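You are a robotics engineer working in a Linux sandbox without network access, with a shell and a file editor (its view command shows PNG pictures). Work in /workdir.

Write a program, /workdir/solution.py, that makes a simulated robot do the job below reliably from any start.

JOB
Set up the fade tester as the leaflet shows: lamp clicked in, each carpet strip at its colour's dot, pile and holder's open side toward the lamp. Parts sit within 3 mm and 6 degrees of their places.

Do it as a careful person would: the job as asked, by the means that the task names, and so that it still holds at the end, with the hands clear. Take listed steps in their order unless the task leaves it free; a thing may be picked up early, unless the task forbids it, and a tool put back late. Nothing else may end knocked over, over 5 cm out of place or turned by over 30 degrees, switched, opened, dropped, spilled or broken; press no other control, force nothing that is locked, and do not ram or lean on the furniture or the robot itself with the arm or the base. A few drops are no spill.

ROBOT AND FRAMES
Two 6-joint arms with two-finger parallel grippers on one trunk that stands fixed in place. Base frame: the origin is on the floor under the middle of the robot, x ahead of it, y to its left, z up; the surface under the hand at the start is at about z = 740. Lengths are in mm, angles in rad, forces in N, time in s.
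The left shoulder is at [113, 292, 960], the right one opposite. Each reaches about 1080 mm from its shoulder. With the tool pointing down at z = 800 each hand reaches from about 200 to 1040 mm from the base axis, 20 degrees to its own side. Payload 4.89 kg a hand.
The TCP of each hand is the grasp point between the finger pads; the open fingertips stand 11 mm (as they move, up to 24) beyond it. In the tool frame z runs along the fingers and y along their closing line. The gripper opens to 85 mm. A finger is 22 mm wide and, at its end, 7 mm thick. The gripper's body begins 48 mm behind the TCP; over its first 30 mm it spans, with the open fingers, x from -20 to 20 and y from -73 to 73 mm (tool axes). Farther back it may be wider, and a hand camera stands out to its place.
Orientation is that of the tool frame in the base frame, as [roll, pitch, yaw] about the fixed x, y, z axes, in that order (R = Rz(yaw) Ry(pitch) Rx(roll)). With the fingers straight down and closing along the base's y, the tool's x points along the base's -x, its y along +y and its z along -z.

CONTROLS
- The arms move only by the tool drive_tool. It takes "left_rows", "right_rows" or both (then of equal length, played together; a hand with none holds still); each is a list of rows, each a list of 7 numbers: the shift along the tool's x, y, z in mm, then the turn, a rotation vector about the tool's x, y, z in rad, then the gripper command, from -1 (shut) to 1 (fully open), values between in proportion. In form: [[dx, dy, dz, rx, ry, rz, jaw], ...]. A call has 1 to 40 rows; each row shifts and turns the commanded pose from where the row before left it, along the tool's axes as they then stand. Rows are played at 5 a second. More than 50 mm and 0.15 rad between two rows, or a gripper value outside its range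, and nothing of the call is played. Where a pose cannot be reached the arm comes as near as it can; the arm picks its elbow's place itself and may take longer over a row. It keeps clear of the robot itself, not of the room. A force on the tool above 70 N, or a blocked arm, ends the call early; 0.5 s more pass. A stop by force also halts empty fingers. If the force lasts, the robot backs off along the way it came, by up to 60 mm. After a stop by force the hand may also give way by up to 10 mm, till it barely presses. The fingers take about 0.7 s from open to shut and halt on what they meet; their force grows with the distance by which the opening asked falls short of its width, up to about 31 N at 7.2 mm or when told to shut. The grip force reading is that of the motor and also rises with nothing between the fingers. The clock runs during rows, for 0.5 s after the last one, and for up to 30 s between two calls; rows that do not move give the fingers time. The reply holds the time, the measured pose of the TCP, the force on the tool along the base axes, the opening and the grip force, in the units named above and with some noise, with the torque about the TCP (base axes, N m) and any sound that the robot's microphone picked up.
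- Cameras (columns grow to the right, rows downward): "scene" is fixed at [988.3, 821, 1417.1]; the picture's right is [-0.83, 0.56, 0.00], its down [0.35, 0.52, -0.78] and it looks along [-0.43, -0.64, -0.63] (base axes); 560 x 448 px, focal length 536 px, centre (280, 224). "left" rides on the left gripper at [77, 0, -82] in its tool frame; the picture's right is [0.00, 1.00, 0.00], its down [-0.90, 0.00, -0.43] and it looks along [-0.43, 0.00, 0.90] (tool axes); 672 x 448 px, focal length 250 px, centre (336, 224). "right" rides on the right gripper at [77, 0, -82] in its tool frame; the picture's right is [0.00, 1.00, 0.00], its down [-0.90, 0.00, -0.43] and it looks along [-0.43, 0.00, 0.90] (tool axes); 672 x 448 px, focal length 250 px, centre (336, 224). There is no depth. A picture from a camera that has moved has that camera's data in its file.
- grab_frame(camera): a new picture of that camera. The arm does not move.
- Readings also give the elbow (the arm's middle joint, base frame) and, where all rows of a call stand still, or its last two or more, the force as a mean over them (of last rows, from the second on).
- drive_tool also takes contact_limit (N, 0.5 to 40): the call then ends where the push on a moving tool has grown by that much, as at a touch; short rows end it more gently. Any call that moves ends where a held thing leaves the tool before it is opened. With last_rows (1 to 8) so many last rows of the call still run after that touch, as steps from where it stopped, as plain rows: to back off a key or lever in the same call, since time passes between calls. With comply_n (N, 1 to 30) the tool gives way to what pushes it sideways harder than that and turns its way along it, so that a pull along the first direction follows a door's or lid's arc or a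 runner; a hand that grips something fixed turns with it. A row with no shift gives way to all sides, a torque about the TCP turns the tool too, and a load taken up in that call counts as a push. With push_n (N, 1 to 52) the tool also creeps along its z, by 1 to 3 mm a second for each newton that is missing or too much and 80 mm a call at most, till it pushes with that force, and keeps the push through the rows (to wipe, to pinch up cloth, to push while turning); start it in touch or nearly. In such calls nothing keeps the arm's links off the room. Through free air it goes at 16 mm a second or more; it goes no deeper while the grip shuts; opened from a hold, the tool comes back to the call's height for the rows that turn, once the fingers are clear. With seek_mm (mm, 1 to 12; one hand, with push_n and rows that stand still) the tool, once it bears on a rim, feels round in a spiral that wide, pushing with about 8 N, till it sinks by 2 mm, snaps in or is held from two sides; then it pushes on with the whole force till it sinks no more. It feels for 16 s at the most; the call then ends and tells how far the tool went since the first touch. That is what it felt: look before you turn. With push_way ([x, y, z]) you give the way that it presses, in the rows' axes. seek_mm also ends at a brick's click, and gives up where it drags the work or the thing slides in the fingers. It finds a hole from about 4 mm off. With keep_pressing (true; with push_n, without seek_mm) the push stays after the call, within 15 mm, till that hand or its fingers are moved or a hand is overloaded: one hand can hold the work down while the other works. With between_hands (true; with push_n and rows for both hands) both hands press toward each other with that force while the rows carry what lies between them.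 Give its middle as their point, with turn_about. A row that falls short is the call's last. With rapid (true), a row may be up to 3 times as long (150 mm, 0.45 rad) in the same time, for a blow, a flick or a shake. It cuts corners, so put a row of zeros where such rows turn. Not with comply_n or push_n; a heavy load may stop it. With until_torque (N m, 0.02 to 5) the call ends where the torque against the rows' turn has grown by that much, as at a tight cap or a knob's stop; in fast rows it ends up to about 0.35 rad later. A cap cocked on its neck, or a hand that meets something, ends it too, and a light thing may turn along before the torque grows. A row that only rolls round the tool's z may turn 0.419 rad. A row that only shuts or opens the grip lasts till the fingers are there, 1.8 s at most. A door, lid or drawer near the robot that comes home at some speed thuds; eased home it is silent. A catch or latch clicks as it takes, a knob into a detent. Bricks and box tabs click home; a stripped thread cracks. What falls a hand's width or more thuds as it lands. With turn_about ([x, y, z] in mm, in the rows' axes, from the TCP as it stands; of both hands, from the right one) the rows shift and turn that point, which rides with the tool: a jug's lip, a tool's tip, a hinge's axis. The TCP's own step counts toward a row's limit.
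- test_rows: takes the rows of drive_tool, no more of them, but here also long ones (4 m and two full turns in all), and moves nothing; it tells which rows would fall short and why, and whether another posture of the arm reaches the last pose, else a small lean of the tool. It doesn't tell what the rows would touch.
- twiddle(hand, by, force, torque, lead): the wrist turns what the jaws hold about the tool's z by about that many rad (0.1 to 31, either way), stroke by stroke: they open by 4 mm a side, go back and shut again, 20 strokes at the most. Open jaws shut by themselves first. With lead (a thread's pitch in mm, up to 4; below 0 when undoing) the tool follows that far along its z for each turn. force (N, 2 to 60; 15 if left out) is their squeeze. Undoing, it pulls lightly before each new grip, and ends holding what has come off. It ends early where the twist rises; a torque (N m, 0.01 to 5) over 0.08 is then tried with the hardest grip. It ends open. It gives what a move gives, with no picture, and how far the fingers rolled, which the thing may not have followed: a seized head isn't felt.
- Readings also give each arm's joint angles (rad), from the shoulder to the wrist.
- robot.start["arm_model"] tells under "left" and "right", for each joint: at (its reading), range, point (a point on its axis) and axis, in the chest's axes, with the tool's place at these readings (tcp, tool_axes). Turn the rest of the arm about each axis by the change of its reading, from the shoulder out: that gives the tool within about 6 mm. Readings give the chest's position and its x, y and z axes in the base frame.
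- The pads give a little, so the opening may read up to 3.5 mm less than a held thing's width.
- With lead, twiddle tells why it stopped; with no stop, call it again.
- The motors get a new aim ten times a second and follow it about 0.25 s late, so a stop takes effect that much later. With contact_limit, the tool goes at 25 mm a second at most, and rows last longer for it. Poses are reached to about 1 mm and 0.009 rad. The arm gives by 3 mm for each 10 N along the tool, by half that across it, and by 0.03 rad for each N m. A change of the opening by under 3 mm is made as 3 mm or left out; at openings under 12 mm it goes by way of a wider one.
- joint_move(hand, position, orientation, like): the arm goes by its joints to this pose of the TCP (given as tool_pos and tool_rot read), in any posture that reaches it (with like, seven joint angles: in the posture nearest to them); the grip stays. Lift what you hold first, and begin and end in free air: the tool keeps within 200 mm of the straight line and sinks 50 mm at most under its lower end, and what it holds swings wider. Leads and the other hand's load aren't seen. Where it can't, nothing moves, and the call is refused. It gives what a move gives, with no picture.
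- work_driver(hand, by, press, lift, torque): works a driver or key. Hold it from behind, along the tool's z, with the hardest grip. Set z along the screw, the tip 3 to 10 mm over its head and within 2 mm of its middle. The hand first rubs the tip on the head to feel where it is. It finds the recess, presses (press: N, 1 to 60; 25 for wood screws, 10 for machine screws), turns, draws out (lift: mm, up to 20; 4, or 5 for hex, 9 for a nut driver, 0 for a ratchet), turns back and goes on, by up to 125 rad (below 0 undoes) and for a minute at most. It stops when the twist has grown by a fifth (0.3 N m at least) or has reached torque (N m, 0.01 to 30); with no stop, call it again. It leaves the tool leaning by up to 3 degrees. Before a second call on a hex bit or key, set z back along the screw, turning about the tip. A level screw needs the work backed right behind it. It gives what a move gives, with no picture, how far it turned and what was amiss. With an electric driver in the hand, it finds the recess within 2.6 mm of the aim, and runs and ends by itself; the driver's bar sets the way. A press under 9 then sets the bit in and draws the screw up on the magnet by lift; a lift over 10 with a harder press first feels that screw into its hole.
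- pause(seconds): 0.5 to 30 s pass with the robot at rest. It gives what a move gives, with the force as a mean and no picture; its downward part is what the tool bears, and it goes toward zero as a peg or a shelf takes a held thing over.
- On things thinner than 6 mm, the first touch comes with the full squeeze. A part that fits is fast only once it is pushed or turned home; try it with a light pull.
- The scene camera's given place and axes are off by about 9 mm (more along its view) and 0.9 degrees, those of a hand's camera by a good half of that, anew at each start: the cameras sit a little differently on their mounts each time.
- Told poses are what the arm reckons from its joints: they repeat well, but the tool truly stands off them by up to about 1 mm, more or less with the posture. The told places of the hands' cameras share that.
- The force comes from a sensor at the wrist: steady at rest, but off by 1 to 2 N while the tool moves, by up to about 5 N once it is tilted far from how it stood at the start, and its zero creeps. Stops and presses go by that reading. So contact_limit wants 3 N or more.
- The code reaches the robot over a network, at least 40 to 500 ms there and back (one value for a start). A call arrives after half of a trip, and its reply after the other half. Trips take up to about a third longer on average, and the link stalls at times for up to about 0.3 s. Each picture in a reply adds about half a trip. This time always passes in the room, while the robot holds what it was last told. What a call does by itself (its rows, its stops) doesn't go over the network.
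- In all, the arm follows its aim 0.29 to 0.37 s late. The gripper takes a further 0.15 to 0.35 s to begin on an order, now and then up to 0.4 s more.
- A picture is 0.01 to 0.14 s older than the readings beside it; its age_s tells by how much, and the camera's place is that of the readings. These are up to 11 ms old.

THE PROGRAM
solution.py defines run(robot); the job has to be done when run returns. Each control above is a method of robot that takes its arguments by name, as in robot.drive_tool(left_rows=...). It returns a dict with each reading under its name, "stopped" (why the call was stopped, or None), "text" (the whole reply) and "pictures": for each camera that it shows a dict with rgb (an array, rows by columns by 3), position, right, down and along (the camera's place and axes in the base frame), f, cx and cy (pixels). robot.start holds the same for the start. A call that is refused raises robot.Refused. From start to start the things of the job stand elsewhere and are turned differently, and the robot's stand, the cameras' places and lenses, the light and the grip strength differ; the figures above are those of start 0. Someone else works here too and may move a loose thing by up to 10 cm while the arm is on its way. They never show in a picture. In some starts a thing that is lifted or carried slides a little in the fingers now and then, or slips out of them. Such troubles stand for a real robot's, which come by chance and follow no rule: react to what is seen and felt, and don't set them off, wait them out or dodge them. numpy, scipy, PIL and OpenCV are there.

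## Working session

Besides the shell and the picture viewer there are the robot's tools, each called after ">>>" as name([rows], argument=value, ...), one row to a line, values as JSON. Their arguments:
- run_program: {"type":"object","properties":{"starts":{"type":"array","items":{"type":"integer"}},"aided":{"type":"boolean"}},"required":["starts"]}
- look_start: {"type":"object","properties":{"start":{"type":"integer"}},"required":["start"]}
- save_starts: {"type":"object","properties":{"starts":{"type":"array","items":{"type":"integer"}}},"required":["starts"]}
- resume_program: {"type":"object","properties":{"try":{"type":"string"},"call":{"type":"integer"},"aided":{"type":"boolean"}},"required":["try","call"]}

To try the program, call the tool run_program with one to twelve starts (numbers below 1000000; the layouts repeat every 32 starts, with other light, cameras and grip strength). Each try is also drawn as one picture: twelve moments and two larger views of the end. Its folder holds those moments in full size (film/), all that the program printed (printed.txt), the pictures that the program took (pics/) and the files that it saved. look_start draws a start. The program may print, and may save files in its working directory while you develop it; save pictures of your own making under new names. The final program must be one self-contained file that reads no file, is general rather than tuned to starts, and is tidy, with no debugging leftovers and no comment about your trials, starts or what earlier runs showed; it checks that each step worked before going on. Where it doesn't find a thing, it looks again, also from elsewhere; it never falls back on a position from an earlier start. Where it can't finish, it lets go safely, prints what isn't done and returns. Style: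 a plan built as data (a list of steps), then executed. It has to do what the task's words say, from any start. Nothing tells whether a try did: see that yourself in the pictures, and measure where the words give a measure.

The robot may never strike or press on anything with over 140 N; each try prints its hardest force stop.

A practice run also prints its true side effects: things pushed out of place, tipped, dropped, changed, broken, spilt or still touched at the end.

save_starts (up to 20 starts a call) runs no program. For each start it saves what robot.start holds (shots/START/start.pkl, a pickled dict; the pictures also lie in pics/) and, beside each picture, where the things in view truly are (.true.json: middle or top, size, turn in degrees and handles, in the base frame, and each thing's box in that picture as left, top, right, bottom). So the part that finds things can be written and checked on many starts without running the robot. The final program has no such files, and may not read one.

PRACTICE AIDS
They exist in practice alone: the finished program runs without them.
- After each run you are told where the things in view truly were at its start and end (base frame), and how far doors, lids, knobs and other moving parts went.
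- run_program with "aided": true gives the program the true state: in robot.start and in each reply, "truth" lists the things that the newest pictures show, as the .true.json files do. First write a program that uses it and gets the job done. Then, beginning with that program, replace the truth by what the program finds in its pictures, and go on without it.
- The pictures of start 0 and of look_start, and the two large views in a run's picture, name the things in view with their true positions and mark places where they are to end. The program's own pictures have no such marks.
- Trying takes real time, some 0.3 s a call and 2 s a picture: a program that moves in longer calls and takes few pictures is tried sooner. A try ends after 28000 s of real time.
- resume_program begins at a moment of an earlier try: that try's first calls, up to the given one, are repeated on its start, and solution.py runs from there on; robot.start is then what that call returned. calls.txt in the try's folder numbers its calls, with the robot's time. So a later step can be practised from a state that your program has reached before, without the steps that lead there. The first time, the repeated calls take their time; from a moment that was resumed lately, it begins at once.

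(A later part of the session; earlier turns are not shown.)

```bash
cd /workdir && cat src/a_geom.py src/b_parts.py
```

```text
import contextlib
import copy
import functools
import itertools
import math
from collections import Counter, namedtuple

import cv2
import numpy as np
from scipy.optimize import linear_sum_assignment
from scipy.spatial import Delaunay
from scipy.spatial.transform import Rotation

# ---------------------------------------------------------------- frames

TABLE = 740.0
UP = np.array([0.0, 0.0, 1.0])
HANDS = ("left", "right")


def frame(pos=(0, 0, 0), rot=None):
    """A 4 x 4 pose."""
    pose = np.eye(4)
    pose[:3, 3] = pos
    if rot is not None:
        pose[:3, :3] = rot
    return pose


def spin(vector):
    return cv2.Rodrigues(np.asarray(vector, float))[0]


def spin_of(rot):
    return Rotation.from_matrix(rot).as_rotvec()


def nudge(six):
    """The pose made of a shift and a rotation vector."""
    return frame(six[:3], spin(six[3:]))


def standing(x, y, yaw=0.0, z=TABLE):
    return frame((x, y, z), spin((0, 0, yaw)))


def turned(x=0.0, y=0.0, z=0.0):
    return frame(rot=spin((x, y, z)))


def inverse(pose):
    return np.linalg.inv(pose)


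def carry(pose, points):
    return np.asarray(points, float) @ pose[:3, :3].T + pose[:3, 3]


def shifted(pose, by):
    return frame(pose[:3, 3] + by, pose[:3, :3])


def yaw_of(pose):
    return math.atan2(pose[1, 0], pose[0, 0])


def wrap(angle):
    return (angle + math.pi) % (2 * math.pi) - math.pi


def unit(vector):
    return vector / np.maximum(np.linalg.norm(vector, axis=-1, keepdims=True), 1e-9)


def cross(a, b):
    return np.array([a[1] * b[2] - a[2] * b[1], a[2] * b[0] - a[0] * b[2], a[0] * b[1] - a[1] * b[0]])


def heading(angle):
    return np.array([math.cos(angle), math.sin(angle), 0.0])


def apart(a, b):
    """Level distance between two poses."""
    return float(np.linalg.norm(a[:2, 3] - b[:2, 3]))


# ---------------------------------------------------------------- shapes

class Shape:
    """Solids and the edges that a camera can see on them, in the thing's own frame."""

    def __init__(self, step=2.5, sheer=False):
        self.step, self.sheer = step, sheer
        self.points = np.zeros((0, 3))
        self.tangents = np.zeros((0, 3))
        self.flanks, self.boxes, self.drums = [], [], []

    def add(self, points, tangents):
        self.points = np.vstack([self.points, points])
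        self.tangents = np.vstack([self.tangents, np.broadcast_to(tangents, points.shape)])
        return self

    def _shares(self, length):
        count = max(2, int(length / self.step + 0.37))
        return ((np.arange(count) + 0.7) / (count + 0.4))[:, None]

    def line(self, a, b):
        a, b = np.array(a, float), np.array(b, float)
        return self.add(a + self._shares(np.linalg.norm(b - a)) * (b - a), unit(b - a))

    def loop(self, corners, z):
        for a, b in zip(corners, [*corners[1:], corners[0]]):
            self.line((*a, z), (*b, z))
        return self

    def posts(self, corners, z0, z1):
        for corner in corners:
            self.line((*corner, z0), (*corner, z1))
        return self

    def circle(self, radius, z, centre=(0, 0)):
        count = max(12, int(2 * math.pi * radius / self.step + 0.37))
        angle = np.arange(count) * 2 * math.pi / count
        out = np.column_stack([np.cos(angle), np.sin(angle), 0 * angle])
        return self.add(radius * out + (*centre, z), np.cross(UP, out))

    def flank(self, radius, z0, z1):
        """The two outlines of a cylinder, which depend on where it is seen from."""
        self.flanks.append((radius, z0 + self._shares(z1 - z0) * (z1 - z0)))
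        return self

    def box(self, low, high):
        self.boxes.append((np.minimum(low, high).astype(float), np.maximum(low, high).astype(float)))
        return self

    def drum(self, radius, z0, z1):
        self.drums.append((radius, z0, z1))
        return self

    def edges(self, eye):
        """The points and tangents of the edges that the shape itself does not hide from an eye."""
        points, tangents = [self.points], [self.tangents]
        towards, far = math.atan2(eye[1], eye[0]), math.hypot(eye[0], eye[1])
        for radius, heights in self.flanks:
            half = math.acos(min(1.0, radius / max(far, 1e-6)))
            for side in (-half, half):
                points.append(radius * heading(towards + side) + heights * UP)
                tangents.append(np.tile(UP, (len(heights), 1)))
        points, tangents = np.vstack(points), np.vstack(tangents)
        keep = self.sheer | ~self.hides(eye, points, -0.15)
        return points[keep], tangents[keep]

    def hides(self, eye, points, grow):
        """Which of the points lie behind one of the solids."""
        ray = points - eye
        ray = np.where(np.abs(ray) < 1e-9, 1e-9, ray)
        hidden = np.zeros(len(points), bool)
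        for low, high in self.boxes:
            a, b = (low - grow - eye) / ray, (high + grow - eye) / ray
            enter, leave = np.minimum(a, b).max(1), np.maximum(a, b).min(1)
            hidden |= (enter < leave) & (enter < 1) & (leave > 0)
        for radius, z0, z1 in self.drums:
            square = (ray[:, :2] ** 2).sum(1)
            middle = -(ray[:, :2] @ eye[:2]) / square
            spread = middle ** 2 - (eye[:2] @ eye[:2] - (radius + grow) ** 2) / square
            half = np.sqrt(np.maximum(spread, 0))
            a, b = (z0 - grow - eye[2]) / ray[:, 2], (z1 + grow - eye[2]) / ray[:, 2]
            enter = np.maximum(middle - half, np.minimum(a, b))
            leave = np.minimum(middle + half, np.maximum(a, b))
            hidden |= (enter < leave) & (enter < 1) & (leave > 0)
        return hidden


def rectangle(half_x, half_y, x=0.0, y=0.0):
    return [(x - half_x, y - half_y), (x + half_x, y - half_y),
            (x + half_x, y + half_y), (x - half_x, y + half_y)]


def fingertip(gap):
    """How far the fingertips stand beyond the TCP at an opening."""
    return math.sqrt(57.5 ** 2 - (gap / 2 - 5.7) ** 2) - 33.0


def gripper_shape(gap):
    """The gripper in the tool frame, as it blocks the view."""
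    shape, tip, half = Shape(), fingertip(gap), gap / 2
    shape.box((-21, -40, -140), (21, 40, -46)).box((-33, -33, -140), (33, 33, -66))
    for side in (-1, 1):
        shape.box((-11, side * half, tip - 38), (11, side * (half + 8), tip))
        shape.box((-14, side * half, tip - 60), (14, side * (half + 18), tip - 28))
        shape.box((-20, side * (half / 2 - 4), -80), (20, side * (half + 12), -42))
        shape.box((-20, side * (0.8 * half + 5), -42), (20, side * (half + 12), tip - 40))
        shape.box((-14, side * half, -80), (14, side * (half + 34), tip - 44))
    return shape


# ---------------------------------------------------------------- the tester and its parts
# A part's frame has its origin in the middle of its foot and z up. On the tester its x points
# away from the lamp, so a holder's open side and a strip's pile face along -x.

DECK = TABLE + 43.7
SLOT_RADIUS, DOT_RADIUS = 64.05, 88.45
HUES = {"red": 3.0, "blue": 230.0, "green": 100.0, "yellow": 42.0}
RACK_PLACES = (-87, -29, 29, 87)
LEAFLET_SLOPE = math.radians(60.2)


def tester_shape():
    shape = Shape(3.1).circle(99.6, 0)
    for quarter in range(4):
        out = heading(quarter * math.pi / 2)
        middle, across = SLOT_RADIUS * out, np.cross(UP, out)
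        shape.circle(9.5, 0.2, DOT_RADIUS * out[:2])
        for half_x, half_y in ((12.6, 26.6), (9.8, 23.85)):
            corners = [(middle + x * out + y * across)[:2] for x, y in rectangle(half_x, half_y)]
            shape.loop(corners, 12).loop(corners, 0)
        for side in (-1, 1):
            far = middle + side * (12.6 * out + 26.6 * across) + 12 * UP
            shape.box(middle + side * (9.8 * out - 26.6 * across), far)
            shape.box(middle + side * (23.85 * across - 12.6 * out), far)
    shape.circle(9.7, 22.3).circle(5.2, 22.3).circle(9.7, 9).flank(9.7, 9, 21).drum(9.7, 0, 22.3)
    shape.circle(18.45, 0).flank(18.45, 0, 6).drum(18.45, 0, 6).drum(15.5, 0, 9)
    return shape.drum(103, TABLE - DECK, -2)


def leaflet_shape():
    """The card in its own plane: x along its foot, y up its slope."""
    shape = Shape(12).loop(rectangle(209.5, 153, y=153), 0).line((0, 5, 0), (0, 276, 0))
    for y in (5, 99, 187, 276):
        shape.line((-201, y, 0), (201, y, 0))
    for x, start in ((-201, 5), (201, 5), (-100.5, 99), (100.5, 99)):
        shape.line((x, start, 0), (x, 276, 0))
    return shape.box((-209.5, 0, -3), (209.5, 306, 0))


def lamp_shape():
    shape = Shape(1.6).circle(6.3, 103).circle(7.5, 88).flank(7.5, 88, 102).flank(6.5, 27, 88)
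    shape.circle(7.5, 27).flank(7.5, 13, 27).circle(7.5, 12).flank(4.5, 0, 12).circle(4.5, 0)
    return shape.drum(7.5, 88, 102).drum(6.3, 12, 103).drum(7.5, 12, 27).drum(4.5, 0, 12)


def rack_shape():
    shape = Shape(3).loop(rectangle(110, 37), 8).loop(rectangle(110, 37), 0).box((-110, -37, 0), (110, 37, 8))
    for x in RACK_PLACES:
        shape.loop(rectangle(9.45, 23.45, x), 29.2).loop(rectangle(6.8, 20.8, x), 29.2)
        shape.box((x - 9.45, -23.45, 0), (x + 9.45, 23.45, 29.2))
    return shape


def sleeve_shape(outer, inner, height):
    shape = Shape(2.2, sheer=True).circle(outer, height).circle(inner, height).circle(outer, 0)
    return shape.flank(outer, 0, height).drum(outer, 0, height)


def lid_shape():
    shape = Shape(2.0).circle(8.8, 31.7).flank(9.85, 18.7, 30.7).circle(9.85, 18.7)
    shape.circle(23.9, 18.7).circle(26.1, 16.6).circle(25.9, 0).flank(26, 0, 16)
    return shape.drum(9.85, 0, 30.7).drum(25.9, 0, 16.6)


def holder_shape():
    half = [(9, 23), (-9, 23), (-9, 15.5), (-6.55, 15.5), (-6.55, 20.55), (6.55, 20.55)]
    shape = Shape(2.0).loop(half + [(x, -y) for x, y in half[::-1]], 66)
    shape.loop(rectangle(9, 23), 0).posts(rectangle(9, 23), 0, 66)
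    shape.posts([(-9, 15.5), (-9, -15.5)], 14, 66).line((-9, -15.5, 14), (-9, 15.5, 14))
    shape.box((-9, -23, 0), (9, 23, 14)).box((6.55, -23, 0), (9, 23, 66))
    for side in (-1, 1):
        shape.box((-9, side * 23, 0), (9, side * 20.55, 66))
        shape.box((-9, side * 23, 0), (-6.55, side * 15.5, 66))
    return shape


def strip_shape():
    backing, pile = rectangle(1.45, 19.45, 4.05), [(2.6, -18.3), (-4.45, -18.3), (-4.45, 18.3), (2.6, 18.3)]
    shape = Shape(2.0).loop(backing, 95).loop(backing, 0).posts(backing, 0, 95).posts(pile[1:3], 0.8, 94.2)
    for a, b in zip(pile, pile[1:]):
        shape.line((*a, 94.2), (*b, 94.2)).line((*a, 0.8), (*b, 0.8))
    return shape.box((2.6, -19.45, 0), (5.5, 19.45, 95)).box((-4.45, -18.3, 0.8), (2.6, 18.3, 94.2))


def hood_shape():
    corners = rectangle(8.95, 22.95)
    shape = Shape(2.0).loop(corners, 28.8).loop(corners, 25.6).loop(corners, 0).posts(corners, 0, 28.8)
    return shape.loop(rectangle(6.5, 20.5), 0).box((-8.95, -22.95, 0), (8.95, 22.95, 28.8))


# Solids are upright prisms with rounded corners: (half x, half y, rounding, bottom, top).

def tester_solids(pose):
    slots = [(pose @ turned(z=k * math.pi / 2) @ frame((SLOT_RADIUS, 0, 0)), 12.6, 26.6, 0, 0, 12) for k in range(4)]
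    return [(pose, 0, 0, 104, -60, 0), (pose, 0, 0, 18.5, 0, 9), (pose, 0, 0, 9.7, 0, 22.3), *slots]


def rack_solids(pose):
    return [(pose, 110, 37, 0, 0, 8)] + [(pose @ frame((x, 0, 0)), 9.5, 23.5, 0, 0, 29) for x in RACK_PLACES]


def stand_solids(pose):
    return [(pose, 0, 0, 40, 0, 8), (pose, 0, 0, 10, 0, 20)]


def leaflet_solids(pose):
    """The card, and the wall that it stands before."""
    wall = standing(pose[0, 3], pose[1, 3], yaw_of(pose)) @ frame((0, 330, 0))
    return [(pose @ frame((0, 153, 0)), 212, 156, 0, -25, 2), (wall, 2000, 100, 0, -100, 2000)]


TRUNK = [(frame(), 170, 540, 0, 0, 800), (frame(), 0, 0, 25, 0, 1700)]


class Kind:
    """What is known of a sort of part.

    hold: how far below its top the fingers pinch it; gates: heights over the deck at which its
    foot has to enter something; seat: where its foot ends; turns: in how many turns about its z it
    is alike (0 if round); sure: the evidence that it takes to believe in it; foot: its height over
    the table where it is kept; reversible: whether it is alike at both ends.
    """

    def __init__(self, name, shape, solids, hold, gates, seat, turns, sure, foot=0.0, reversible=False):
        self.name, self.shape, self.solids = name, shape, solids
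        self.hold, self.gates, self.seat, self.turns = hold, gates, seat, turns
        self.sure, self.foot, self.reversible, self.round = sure, foot, reversible, turns == 0
        self.height = max(solid[4] for solid in solids)
        self.centre = self.height / 2 * UP
        hull = Shape(12)
        for half_x, half_y, radius, bottom, top in solids:
            for z in np.linspace(bottom, top, 2 + int((top - bottom) // 30)):
                if radius:
                    hull.circle(radius, z)
                else:
                    corners = rectangle(half_x, half_y)
                    hull.loop(corners, z).add(np.array([(*corner, z) for corner in corners]), UP)
        self.hull = hull.points

    def flip(self, x=0, y=0, z=0):
        """Half turns about the part's middle."""
        return frame(self.centre) @ turned(*(math.pi * np.array([x, y, z]))) @ frame(-self.centre)

    def mistakes(self, upright):
        """The flips that leave the outline much as it is, yet matter."""
        flips = [self.flip(z=1)] * (self.turns == 1)
        if not (self.reversible or upright):
            flips += [self.flip(y=1)] + [self.flip(x=1)] * (self.turns == 1)
        return flips

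    def alike(self, pose):
        """The poses in which a part stands just as it does in pose."""
        if self.round and abs(pose[2, 2]) < 0.97:
            pose = pose @ turned(z=math.atan2(pose[2, 1], pose[2, 0]))
        count = self.turns or 16
        ends = [pose] + [pose @ self.flip(x=1)] * self.reversible
        return [end @ turned(z=2 * math.pi * k / count) for end in ends for k in range(count) if end[2, 2] > -0.9
                or not self.reversible]

    def resting(self, up, yaw, floor=TABLE):
        """The pose over the origin in which the part's direction up points up."""
        axis = cross(up, UP)
        axis = unit(axis) if np.linalg.norm(axis) > 1e-6 else np.array([1.0, 0.0, 0.0])
        pose = turned(z=yaw) @ turned(*(axis * math.acos(np.clip(up[2], -1, 1)))) @ frame(-self.centre)
        return shifted(pose, (floor - self.lowest(pose)) * UP)

    def sides(self):
        """The directions that point up when the part lies on a side."""
        return [heading(k * math.pi / 2) for k in {0: (0,), 1: (0, 2, 1, 3), 2: (0, 1)}[self.turns]]

    def lowest(self, pose):
        return float(carry(pose, self.hull)[:, 2].min())


LAMP = Kind("lamp tube", lamp_shape(), [(0, 0, 4.5, 0, 12), (0, 0, 7.5, 12, 103)],
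            hold=10, gates=(22.3,), seat=10.8, turns=0, sure=0.22, foot=8)
AMBER = Kind("amber sleeve", sleeve_shape(13.4, 10.5, 110), [(0, 0, 13.5, 0, 110)],
             hold=16, gates=(114, 22.3), seat=9.3, turns=0, sure=0.24, reversible=True)
CLEAR = Kind("clear sleeve", sleeve_shape(22, 19.2, 125), [(0, 0, 22, 0, 125)],
             hold=16, gates=(119.3, 9), seat=0.0, turns=0, sure=0.19, reversible=True)
LID = Kind("lamp lid", lid_shape(), [(0, 0, 26, 0, 18.7), (0, 0, 9.85, 18.7, 32)],
           hold=1.5, gates=(125,), seat=115.0, turns=0, sure=0.3)
HOLDER = Kind("holder", holder_shape(), [(9, 23, 0, 0, 66)],
              hold=9, gates=(12,), seat=-0.7, turns=1, sure=0.2)
STRIP = Kind("strip", strip_shape(), [(5.5, 19.5, 0, 0, 95)],
             hold=12, gates=(65.3,), seat=14.5, turns=1, sure=0.22, foot=8, reversible=True)
HOOD = Kind("hood", hood_shape(), [(9, 23, 0, 0, 28.8)],
            hold=10, gates=(109.5,), seat=84.2, turns=2, sure=0.34)
TESTER, LEAFLET, RACK = tester_shape(), leaflet_shape(), rack_shape()


class Part:
    """One of the things to be fitted.

    While it is lost, pose tells where it was last. strayed: it has been lost at some time;
    confirmed: it was taken for lost, but found just where it had been.
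    """

    def __init__(self, kind, pose, colour=None, lost=False):
        self.kind, self.pose, self.colour, self.lost = kind, pose, colour, lost
        self.seated, self.slot = False, None
        self.strayed = self.confirmed = False

    @property
    def name(self):
        return f"{self.colour} {self.kind.name}" if self.colour else self.kind.name

    @property
    def middle(self):
        return carry(self.pose, self.kind.centre)

    @property
    def solids(self):
        return [(self.pose, *solid) for solid in self.kind.solids]

    def lose(self):
        self.lost, self.strayed, self.seated, self.slot = True, True, False, None
```

```bash
cd /workdir && cat src/c_vision.py
```

```text
# ---------------------------------------------------------------- fitting shapes to pictures

def edge_field(image, floor):
    """Per pixel, the doubled direction of the edge there, near 1 in size on a clear edge."""
    gx, gy = (cv2.Sobel(image, cv2.CV_32F, *order, scale=0.125) for order in ((1, 0), (0, 1)))
    mean = np.full((1, 3), 1 / 3, np.float32)
    xx, yy, xy = (cv2.transform(product, mean) for product in (gx * gx, gy * gy, gx * gy))
    scale = cv2.dilate(xx + yy, np.ones((3, 3), np.uint8)) + floor ** 2
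    return np.dstack([(xx - yy) / scale, 2 * xy / scale])


def sample(image, pixels, how=cv2.INTER_LINEAR):
    """The image at a two-dimensional array of pixel places."""
    return cv2.remap(image, pixels.astype(np.float32), None, how, borderMode=cv2.BORDER_REPLICATE)


class View:
    """One picture. mounts holds, for each camera, how it truly sits against what is told."""

    def __init__(self, name, picture, mounts, tool=None, gap=None):
        self.name, self.mounts = name, mounts
        axes = np.column_stack([picture["right"], picture["down"], picture["along"]])
        self.told = frame(picture["position"], Rotation.from_matrix(axes).as_matrix())
        self.focal = picture["f"]
        self.centre = np.array([picture["cx"], picture["cy"]]) - 0.5
        self.image = cv2.GaussianBlur(np.asarray(picture["rgb"], np.float32), (0, 0), 0.65)
        self.size = np.array(self.image.shape[1::-1])
        grain = np.median(np.linalg.norm(np.diff(self.image, axis=1), axis=2)) / math.sqrt(3)
        self.floor = max(1.5, 2.5 * float(grain))
        self.field = cv2.GaussianBlur(edge_field(self.image, self.floor), (0, 0), 0.6)
        self.mask = np.ones(self.image.shape[:2], np.float32)
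        self.gripper = [] if tool is None else [(gripper_shape(gap + 3.5), tool)]

    def correct(self, shift):
        self.told = shifted(self.told, shift)

    @property
    def camera(self):
        return self.told @ self.mounts[self.name]

    def project(self, points, pose=None, camera=None):
        """Pixels of points that are given in the frame pose."""
        to_camera = inverse(self.camera if camera is None else camera)
        seen = carry(to_camera if pose is None else to_camera @ pose, points)
        return seen[..., :2] / np.maximum(seen[..., 2:], 1.0) * self.focal + self.centre

    def shows(self, points, blockers=(), camera=None):
        """Which points are inside the picture and hidden by none of the (shape, pose) blockers."""
        camera = self.camera if camera is None else camera
        pixels = self.project(points, camera=camera)
        shown = ((pixels > 3) & (pixels < self.size - 4)).all(1)
        for shape, pose in self.gripper + list(blockers):
            if shown.any():
                back = inverse(pose)
                shown[shown] = ~shape.hides(carry(back, camera[:3, 3]), carry(back, points[shown]), 0.8)
        return shown

    def edges(self, shape, pose, blockers=(), camera=None):
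        """The visible edge points of a shape: in its frame, with tangents, pixels and normals."""
        camera = self.camera if camera is None else camera
        points, tangents = shape.edges(carry(inverse(pose), camera[:3, 3]))
        keep = self.shows(carry(pose, points), blockers, camera)
        points, tangents = points[keep], tangents[keep]
        pixels = self.project(points, pose, camera)
        run = self.project(points + tangents, pose, camera) - pixels
        keep = np.linalg.norm(run, axis=1) > 0.15
        return points[keep], tangents[keep], pixels[keep], unit(run[keep])[:, ::-1] * (1, -1)

    def support(self, pixels, normals):
        """How well edges of the picture lie under the given ones, from -1 to 1."""
        field = sample(self.field, pixels)
        x, y = normals[..., 0], normals[..., 1]
        return field[..., 0] * (x * x - y * y) + field[..., 1] * 2 * x * y

    def nearest_edges(self, pixels, normals, reach):
        """Along each normal, the way to the likeliest edge, and how far to trust it."""
        steps = np.arange(-reach - 1.5, reach + 1.51, 0.5)
        line = pixels[:, None] + steps[:, None] * normals[:, None]
        aside = (normals[:, ::-1] * (1.2, -1.2))[:, None]
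        profile = sum(sample(self.image, line + k * aside, cv2.INTER_CUBIC) for k in (-1, 0, 1)) / 3
        slope = np.linalg.norm(profile[:, 2:] - profile[:, :-2], axis=2) / math.sqrt(3)
        before, here, after, steps = slope[:, :-2], slope[:, 1:-1], slope[:, 2:], steps[2:-2]
        merit = ((here >= before) & (here > after)) * np.sqrt(here) * np.exp(-(steps / reach) ** 2)
        best = np.arange(len(pixels)), merit.argmax(1)
        bend = np.minimum(before[best] - 2 * here[best] + after[best], -1e-6)
        way = steps[best[1]] + np.clip(0.25 * (before[best] - after[best]) / bend, -0.5, 0.5)
        return way, (merit[best] > 0) * here[best] ** 2 / (here[best] ** 2 + (2 * self.floor) ** 2)

    def without(self, things):
        """This picture with the edges of some known (shape, pose) things left out."""
        view = copy.copy(self)
        view.mask = self.mask.copy()
        for index, (shape, pose) in enumerate(things):
            points, tangents, _, _ = self.edges(shape, pose, things[:index] + things[index + 1:])
            ends = [self.project(points + share * shape.step * tangents, pose) for share in (-0.5, 0.5)]
            cv2.polylines(view.mask, np.rint(16 * np.stack(ends, 1)).astype(np.int32), False, 0, 2, shift=4)
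        view.field = self.field * view.mask[..., None]
        return view

    def colours(self, points, blockers=()):
        points = points[self.shows(points, blockers)]
        return sample(self.image, self.project(points)[None])[0] if len(points) else np.zeros((0, 3))


def adjust(views, shape, place, spread, reaches, blockers=()):
    """The numbers x, about spread in size, for which a shape's edges best meet the pictures.

    place(x, view) gives the pose of the shape and that of the camera.
    """
    spread = np.asarray(spread, float)
    x = np.zeros(len(spread))
    for reach in reaches:
        slopes, misses, trusts = [], [], []
        for view in views:
            pose, camera = place(x, view)
            points, _, pixels, normals = view.edges(shape, pose, blockers, camera)
            if len(points) < 8:
                continue
            way, trust = view.nearest_edges(pixels, normals, reach)
            moved = [view.project(points, *place(x + 1e-3 * step, view)) for step in np.diag(spread)]
            slopes.append(1e3 * ((np.array(moved) - pixels) * normals).sum(2).T)
            misses.append(way)
            trusts.append(trust)
        if not slopes:
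            break
        slope, miss, trust = np.vstack(slopes), np.concatenate(misses), np.concatenate(trusts)
        step = np.zeros(len(x))
        for _ in range(5):
            weight = trust / (1 + ((miss - slope @ step) / (0.4 * reach)) ** 2) ** 2
            step = np.linalg.solve(slope.T @ (slope * weight[:, None]) + np.eye(len(x)),
                                   slope.T @ (weight * miss) - x / spread)
        x = x + step * spread
    return x


def refine(views, shape, pose, spread, blockers=(), about=None, reaches=(3, 2, 1.5, 1.5)):
    """A pose fitted to the pictures.

    spread gives the likely shifts and turns, in the frame about or else in the shape's own.
    """
    about = pose if about is None else about
    local = inverse(about) @ pose

    def place(x, view):
        return about @ nudge(x) @ local, view.camera
    return about @ nudge(adjust(views, shape, place, np.maximum(spread, 1e-4), reaches, blockers)) @ local


def evidence(views, shape, pose, blockers=()):
    """The mean support for a shape's visible edges, and their count. Edges in one line count once."""
    total, weight, count = 0.0, 10.0, 0
    for view in views:
        points, tangents, pixels, normals = view.edges(shape, pose, blockers)
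        if len(pixels):
            run = view.project(points + 0.5 * shape.step * tangents, pose) - pixels
            run /= (run ** 2).sum(1, keepdims=True)
            along, across = (np.abs(pixels @ way.T - (pixels * way).sum(1)) for way in (run, normals))
            shares = 1 / ((along < 1) & (across < 0.8)).sum(1)
            total += view.support(pixels[None], normals[None])[0] @ shares
            weight += shares.sum()
            count += len(pixels)
    return float(total / weight), count


def sweep(views, shape, pose, ranges, blockers=(), about=None, stay=0.05):
    """The best supported pose on a grid round a pose.

    ranges maps an axis (0 to 2 shifts, 3 to 5 turns) to its reach and its step; stay is the
    support that a pose at the edge of the grid must gain to win.
    """
    about = pose if about is None else about
    local = inverse(about) @ pose
    axes = [np.arange(-(reach // step), reach // step + 1) * step for reach, step in ranges.values()]
    grid = np.zeros((int(np.prod([len(axis) for axis in axes])), 6))
    grid[:, list(ranges)] = np.stack(np.meshgrid(*axes, indexing="ij"), -1).reshape(-1, len(axes))
    turns = Rotation.from_rotvec(grid[:, 3:]).as_matrix().transpose(0, 2, 1)
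    total, count = np.zeros(len(grid)), 0
    for view in views:
        points, tangents, _, _ = view.edges(shape, pose, blockers)
        skip = len(points) // 150 + 1
        points, tangents = carry(local, points[::skip]), tangents[::skip] @ local[:3, :3].T
        for start in range(0, len(grid) if len(points) else 0, 4000):
            some = slice(start, start + 4000)
            moved = points @ turns[some] + grid[some, None, :3]
            pixels = view.project(moved, about)
            run = unit(view.project(moved + tangents @ turns[some], about) - pixels)
            total[some] -= view.support(pixels, run).sum(1)
        count += len(points)
    far = np.linalg.norm(grid[:, list(ranges)] / [reach for reach, _ in ranges.values()], axis=1)
    return about @ nudge(grid[np.argmax(total / max(count, 1) - stay * far)]) @ local
```

```bash
cd /workdir && cat src/d_search.py
```

```text
# ---------------------------------------------------------------- finding things

class Plan:
    """A square map of the table, onto which pictures are laid at a chosen height."""

    def __init__(self, views, middle, reach, cell=2.0):
        self.views, self.cell = views, cell
        steps = np.arange(-reach, reach, cell)
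        self.xy = np.stack(np.meshgrid(middle[0] + steps, middle[1] + steps), -1)
        self.layers = {}

    def lay(self, view, z):
        """The picture as if all in it lay at the height z, and how far each cell of it counts."""
        points = np.dstack([self.xy, np.full(self.xy.shape[:2], z)])
        coarse, pixels = points[2::5, 2::5], view.project(points)
        shown = view.shows(coarse.reshape(-1, 3)).reshape(coarse.shape[:2]).astype(np.uint8)
        shown = cv2.resize(cv2.erode(shown, np.ones((3, 3), np.uint8)), points.shape[:2])
        return sample(view.image, pixels), shown * sample(view.mask, pixels)

    def layer(self, level):
        """For twelve directions, how well the pictures agree on an edge at a height in cells."""
        if level not in self.layers:
            total, count = 0.0, 0.7
            for view in self.views:
                image, shown = self.lay(view, level * self.cell)
                total = total + edge_field(image, view.floor) * shown[..., None]
                count = count + shown
            field = (total / count[..., None]).astype(np.float32)
            angles = np.arange(12) * math.pi / 6
            self.layers[level] = [
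                (100 * cv2.blur(cv2.dilate(-field[..., 0] * math.cos(angle) - field[..., 1] * math.sin(angle),
                                           np.ones((2, 2), np.uint8)), (2, 2), anchor=(0, 0))).astype(np.int8)
                for angle in angles]
        return self.layers[level]

    def match(self, shape, pose, lowest=-math.inf):
        """How well the edges that show from above fit, were the pose moved to each cell.

        Only edges that run about level, and higher than lowest, take part.
        """
        points, tangents = shape.edges(carry(inverse(pose), pose[:3, 3] + 600 * UP))
        points, tangents = carry(pose, points), tangents @ pose[:3, :3].T
        keep = np.flatnonzero((np.abs(tangents[:, 2]) < 0.75) & (points[:, 2] > lowest))
        keep = keep[np.linspace(0, len(keep) - 1, min(len(keep), 70)).astype(int)]
        cells = np.rint(points[keep] / self.cell).astype(int)
        ways = np.rint(np.arctan2(tangents[keep, 1], tangents[keep, 0]) * 12 / math.pi).astype(int) % 12
        size = len(self.xy)
        total = np.zeros((size, size), np.int16)
        for (x, y, level), way in zip(cells.tolist(), ways):
            total[max(0, -y):size - max(0, y), max(0, -x):size - max(0, x)] += \
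                self.layer(level)[way][max(0, y):size - max(0, -y), max(0, x):size - max(0, -x)]
        return total / np.float32(100 * (len(keep) + 8))

    def likeliest(self, shape, poses, count, spacing=14, lowest=-math.inf):
        """The best few places for a shape in any of the poses, which lie over the origin."""
        best = np.full(self.xy.shape[:2], -1, np.float32)
        which = np.zeros(best.shape, int)
        for index, pose in enumerate(poses):
            score = self.match(shape, pose, lowest)
            which[score > best] = index
            best = np.maximum(best, score)
        found = []
        for _ in range(count):
            cell = np.unravel_index(best.argmax(), best.shape)
            found.append((float(best[cell]), shifted(poses[which[cell]], (*self.xy[cell], 0))))
            best[np.linalg.norm(self.xy - self.xy[cell], axis=2) < spacing] = -1
        return found


def chroma(colours):
    return np.ptp(colours, axis=-1) / (colours.max(-1) + 25)


def hue(colours):
    """The hue of the mean of some colours, in degrees."""
    red, green, blue = np.reshape(colours, (-1, 3)).mean(0)
    return math.degrees(math.atan2(math.sqrt(3) * (green - blue), 2 * red - green - blue))


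def name_hues(hues):
    """Different colour names for up to four hues."""
    misses = [[abs(wrap(math.radians(value - known))) for known in HUES.values()] for value in hues]
    return [list(HUES)[k] for k in linear_sum_assignment(np.square(misses))[1]]


def spot_tester(view, middle, reach):
    """The likeliest dark disc with a pale hub and four coloured dots: its score and pose."""
    plan = Plan([view], middle, reach + 120, 2.5)
    image, shown = plan.lay(view, DECK)
    light = np.where(shown, np.log(image.mean(2) + 10), 4.0).astype(np.float32)
    tint = (chroma(image) * shown).astype(np.float32)
    x, y = np.meshgrid(*[np.arange(-46, 47) * plan.cell] * 2)

    def mean(values, inner, outer, centres=((0, 0),)):
        spans = [np.hypot(x - centre[0], y - centre[1]) for centre in centres]
        mask = sum((span >= inner) & (span < outer) for span in spans)
        return cv2.filter2D(values, -1, (mask / mask.sum()).astype(np.float32))

    disc = mean(light, 0, 13) - mean(light, 30, 50) + 0.7 * (mean(light, 104, 114) - mean(light, 80, 97))
    disc = 0.3 * np.minimum(disc, 1.2) - mean(tint, 30, 97)
    disc[np.abs(plan.xy - middle[:2]).max(2) > reach] = -9
    found = []
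    for yaw in np.radians(np.arange(0, 90, 5)):
        score = disc + mean(tint, 0, 8, [DOT_RADIUS * heading(yaw + k * math.pi / 2) for k in range(4)])
        found.append((float(score.max()), standing(*plan.xy.reshape(-1, 2)[score.argmax()], yaw, DECK)))
    return max(found, key=lambda entry: entry[0])


def calibrate(views, tester, reaches):
    """Fit one camera's seat on its hand, and the tester's pose, to several pictures of it."""
    mounts, name = views[0].mounts, views[0].name
    mount = mounts[name]

    def moved(x):
        return tester @ standing(x[6], x[7], x[8], 0)

    def place(x, view):
        return moved(x), view.told @ mount @ nudge(x[:6])
    x = adjust(views, TESTER, place, (5, 5, 10, 0.01, 0.01, 0.01, 10, 10, 0.05), reaches)
    mounts[name] = mount @ nudge(x[:6])
    return moved(x)


def first_calibration(views, middle):
    """Calibrate from nothing but a rough place of the tester. Gives its pose, or None."""
    mounts, name = views[0].mounts, views[0].name
    mounts[name] = np.eye(4)
    seen = []
    for view in views:
        pose = spot_tester(view, middle, 45)[1]
        pose = sweep([view], TESTER, pose, {0: (14, 2), 1: (14, 2), 2: (21, 3), 5: (0.04, 0.04)}, stay=0)
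        pose = refine([view], TESTER, pose, (5, 5, 5, 0.02, 0.02, 0.05), reaches=(5, 4, 3, 2))
        if evidence([view], TESTER, pose)[0] > 0.3:
            seen.append((view, pose))
    if len(seen) < 2:
        return None
    rows = np.vstack([np.hstack([view.told[:3, :3], -np.eye(3)[:, :2]]) for view, _ in seen])
    wanted = np.concatenate([DECK * UP - pose[:3, 3] for _, pose in seen])
    *shift, x, y = np.linalg.lstsq(rows, wanted, rcond=None)[0]
    mounts[name] = frame(shift)
    return calibrate(views, standing(x, y, yaw_of(seen[0][1]), DECK), (5, 4, 3, 2, 1.5))


def dot_colours(views, tester):
    """The colour name of the dot at each of the four slots."""
    hues = []
    for slot in range(4):
        dot = Shape(3).circle(4, 0, (DOT_RADIUS + 3) * heading(slot * math.pi / 2)[:2]).points
        hues.append(hue(np.vstack([view.colours(carry(tester, dot), [(TESTER, tester)]) for view in views])))
    return name_hues(hues)


def find_fixture(plan, shape, poses, spread, ranges):
    """The pose of something large that stays where it is, or None."""
    fits = [refine(plan.views, shape, sweep(plan.views, shape, pose, ranges, stay=0), spread, reaches=(5, 3, 2, 1.5))
            for _, pose in plan.likeliest(shape, poses, 3, spacing=30)]
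    value, pose = max(((evidence(plan.views, shape, pose)[0], pose) for pose in fits), key=lambda entry: entry[0])
    return pose if value > 0.27 else None


def find_rack(plan):
    poses = [standing(0, 0, yaw) for yaw in np.radians(np.arange(0, 180, 3))]
    return find_fixture(plan, RACK, poses, (3, 3, 0.5, 0, 0, 0.03), {0: (60, 2)})


def strip_colours(views, pose, blockers):
    """The colours that show where a strip's pile should be, and those where its backing should be."""
    y, z = (values.ravel() for values in np.meshgrid(np.linspace(-14, 14, 6), np.linspace(8, 87, 12)))
    faces = [((-1, 0, 0), (-6, y, z)), ((0, 1, 0), (-2, 19.6, z[::6])), ((0, -1, 0), (-2, -19.6, z[::6])),
             ((0, 0, 1), (-2, y[:12], 95.5)), ((1, 0, 0), (6.5, y, z))]
    seen = []
    for normal, places in faces:
        points = carry(pose, np.column_stack(np.broadcast_arrays(*places)))
        facing = [view for view in views if unit(view.camera[:3, 3] - points.mean(0)) @ pose[:3, :3] @ normal > 0.25]
        seen.append(np.vstack([np.zeros((0, 3))] + [view.colours(points, blockers) for view in facing]))
    return np.vstack(seen[:-1]), seen[-1]


def strip_cue(views, pose, colour, blockers):
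    """From -1 to 1: how well the colours suit a strip of a colour in a pose."""
    def off_backing(colours):
        tint = np.median(chroma(colours)) * heading(math.radians(hue(colours)))
        return np.clip(np.linalg.norm(tint - 0.28 * heading(math.radians(33))) / 0.12 - 1, -1, 1)

    pile, backing = strip_colours(views, pose, blockers)
    votes = [(len(backing), -off_backing(backing))] if len(backing) else []
    if len(pile):
        votes.append((len(pile), off_backing(pile) if colour in (None, name_hues([hue(pile)])[0]) else -1))
    return sum(count * vote for count, vote in votes) / (sum(count for count, _ in votes) + 10)


def judge(views, part, pose, blockers):
    """The evidence for a part in a pose, and the count of edge points that it rests on."""
    value, count = evidence(views, part.kind.shape, pose, blockers)
    if part.kind is STRIP:
        value += 0.06 * (strip_cue(views, pose, part.colour, blockers) - 0.5)
    return value, count


def fit_part(views, kind, pose, blockers, free=False):
    """A part's pose refined: shifted and turned on what it rests on, or, if free, in every way."""
    spread = (4, 4, 4, 0.1, 0.1, 0.1) if free else (3, 3, 0.5, 0, 0, 0.1)
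    reaches = (5, 3, 2, 1.5, 1.5) if free else (3, 2, 1.5, 1.5)
    return refine(views, kind.shape, pose, spread, blockers, frame(carry(pose, kind.centre)), reaches)


def fit_and_judge(views, part, pose, blockers, lead=0.0, upright=False, free=False):
    """Fit a part, also in the flips that it may be mistaken for. Gives the best evidence and its pose.

    lead is the evidence by which a flip has to be better.
    """
    poses = [fit_part(views, part.kind, pose, blockers, free)]
    poses += [fit_part(views, part.kind, poses[0] @ flip, blockers, free) for flip in part.kind.mistakes(upright)]
    marks = [judge(views, part, each, blockers) for each in poses]
    chance = max(value for value, _ in marks) / 2
    best = np.argmax([(value - chance + lead * (index == 0)) * count for index, (value, count) in enumerate(marks)])
    return marks[best][0], poses[best]


def resting_guesses(plan, kind, ups, floors, count):
    """Where a part may lie with one of some directions up, the likeliest first."""
    found = []
    for up in ups:
        whole = 0 if kind.round and abs(up[2]) > 0.99 else 360
        poses = [kind.resting(up, yaw) for yaw in np.radians(np.arange(0, whole or 1, 10 if kind.height < 80 else 7.5))]
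        found += plan.likeliest(kind.shape, [shifted(pose, floor * UP) for pose in poses for floor in floors], count)
    return [pose for _, pose in sorted(found, key=lambda entry: -entry[0])]


def slants(kind):
    """Directions spread over all the ways in which a part may lean."""
    ups = []
    for tilt in np.radians(np.arange(18, 91 if kind.reversible else 163, 18)):
        count = 1 if kind.round else round(12 * math.sin(tilt) / kind.turns)
        ups += [math.sin(tilt) * heading(2 * math.pi * k / count / max(kind.turns, 1)) + math.cos(tilt) * UP
                for k in range(count)]
    return ups
```

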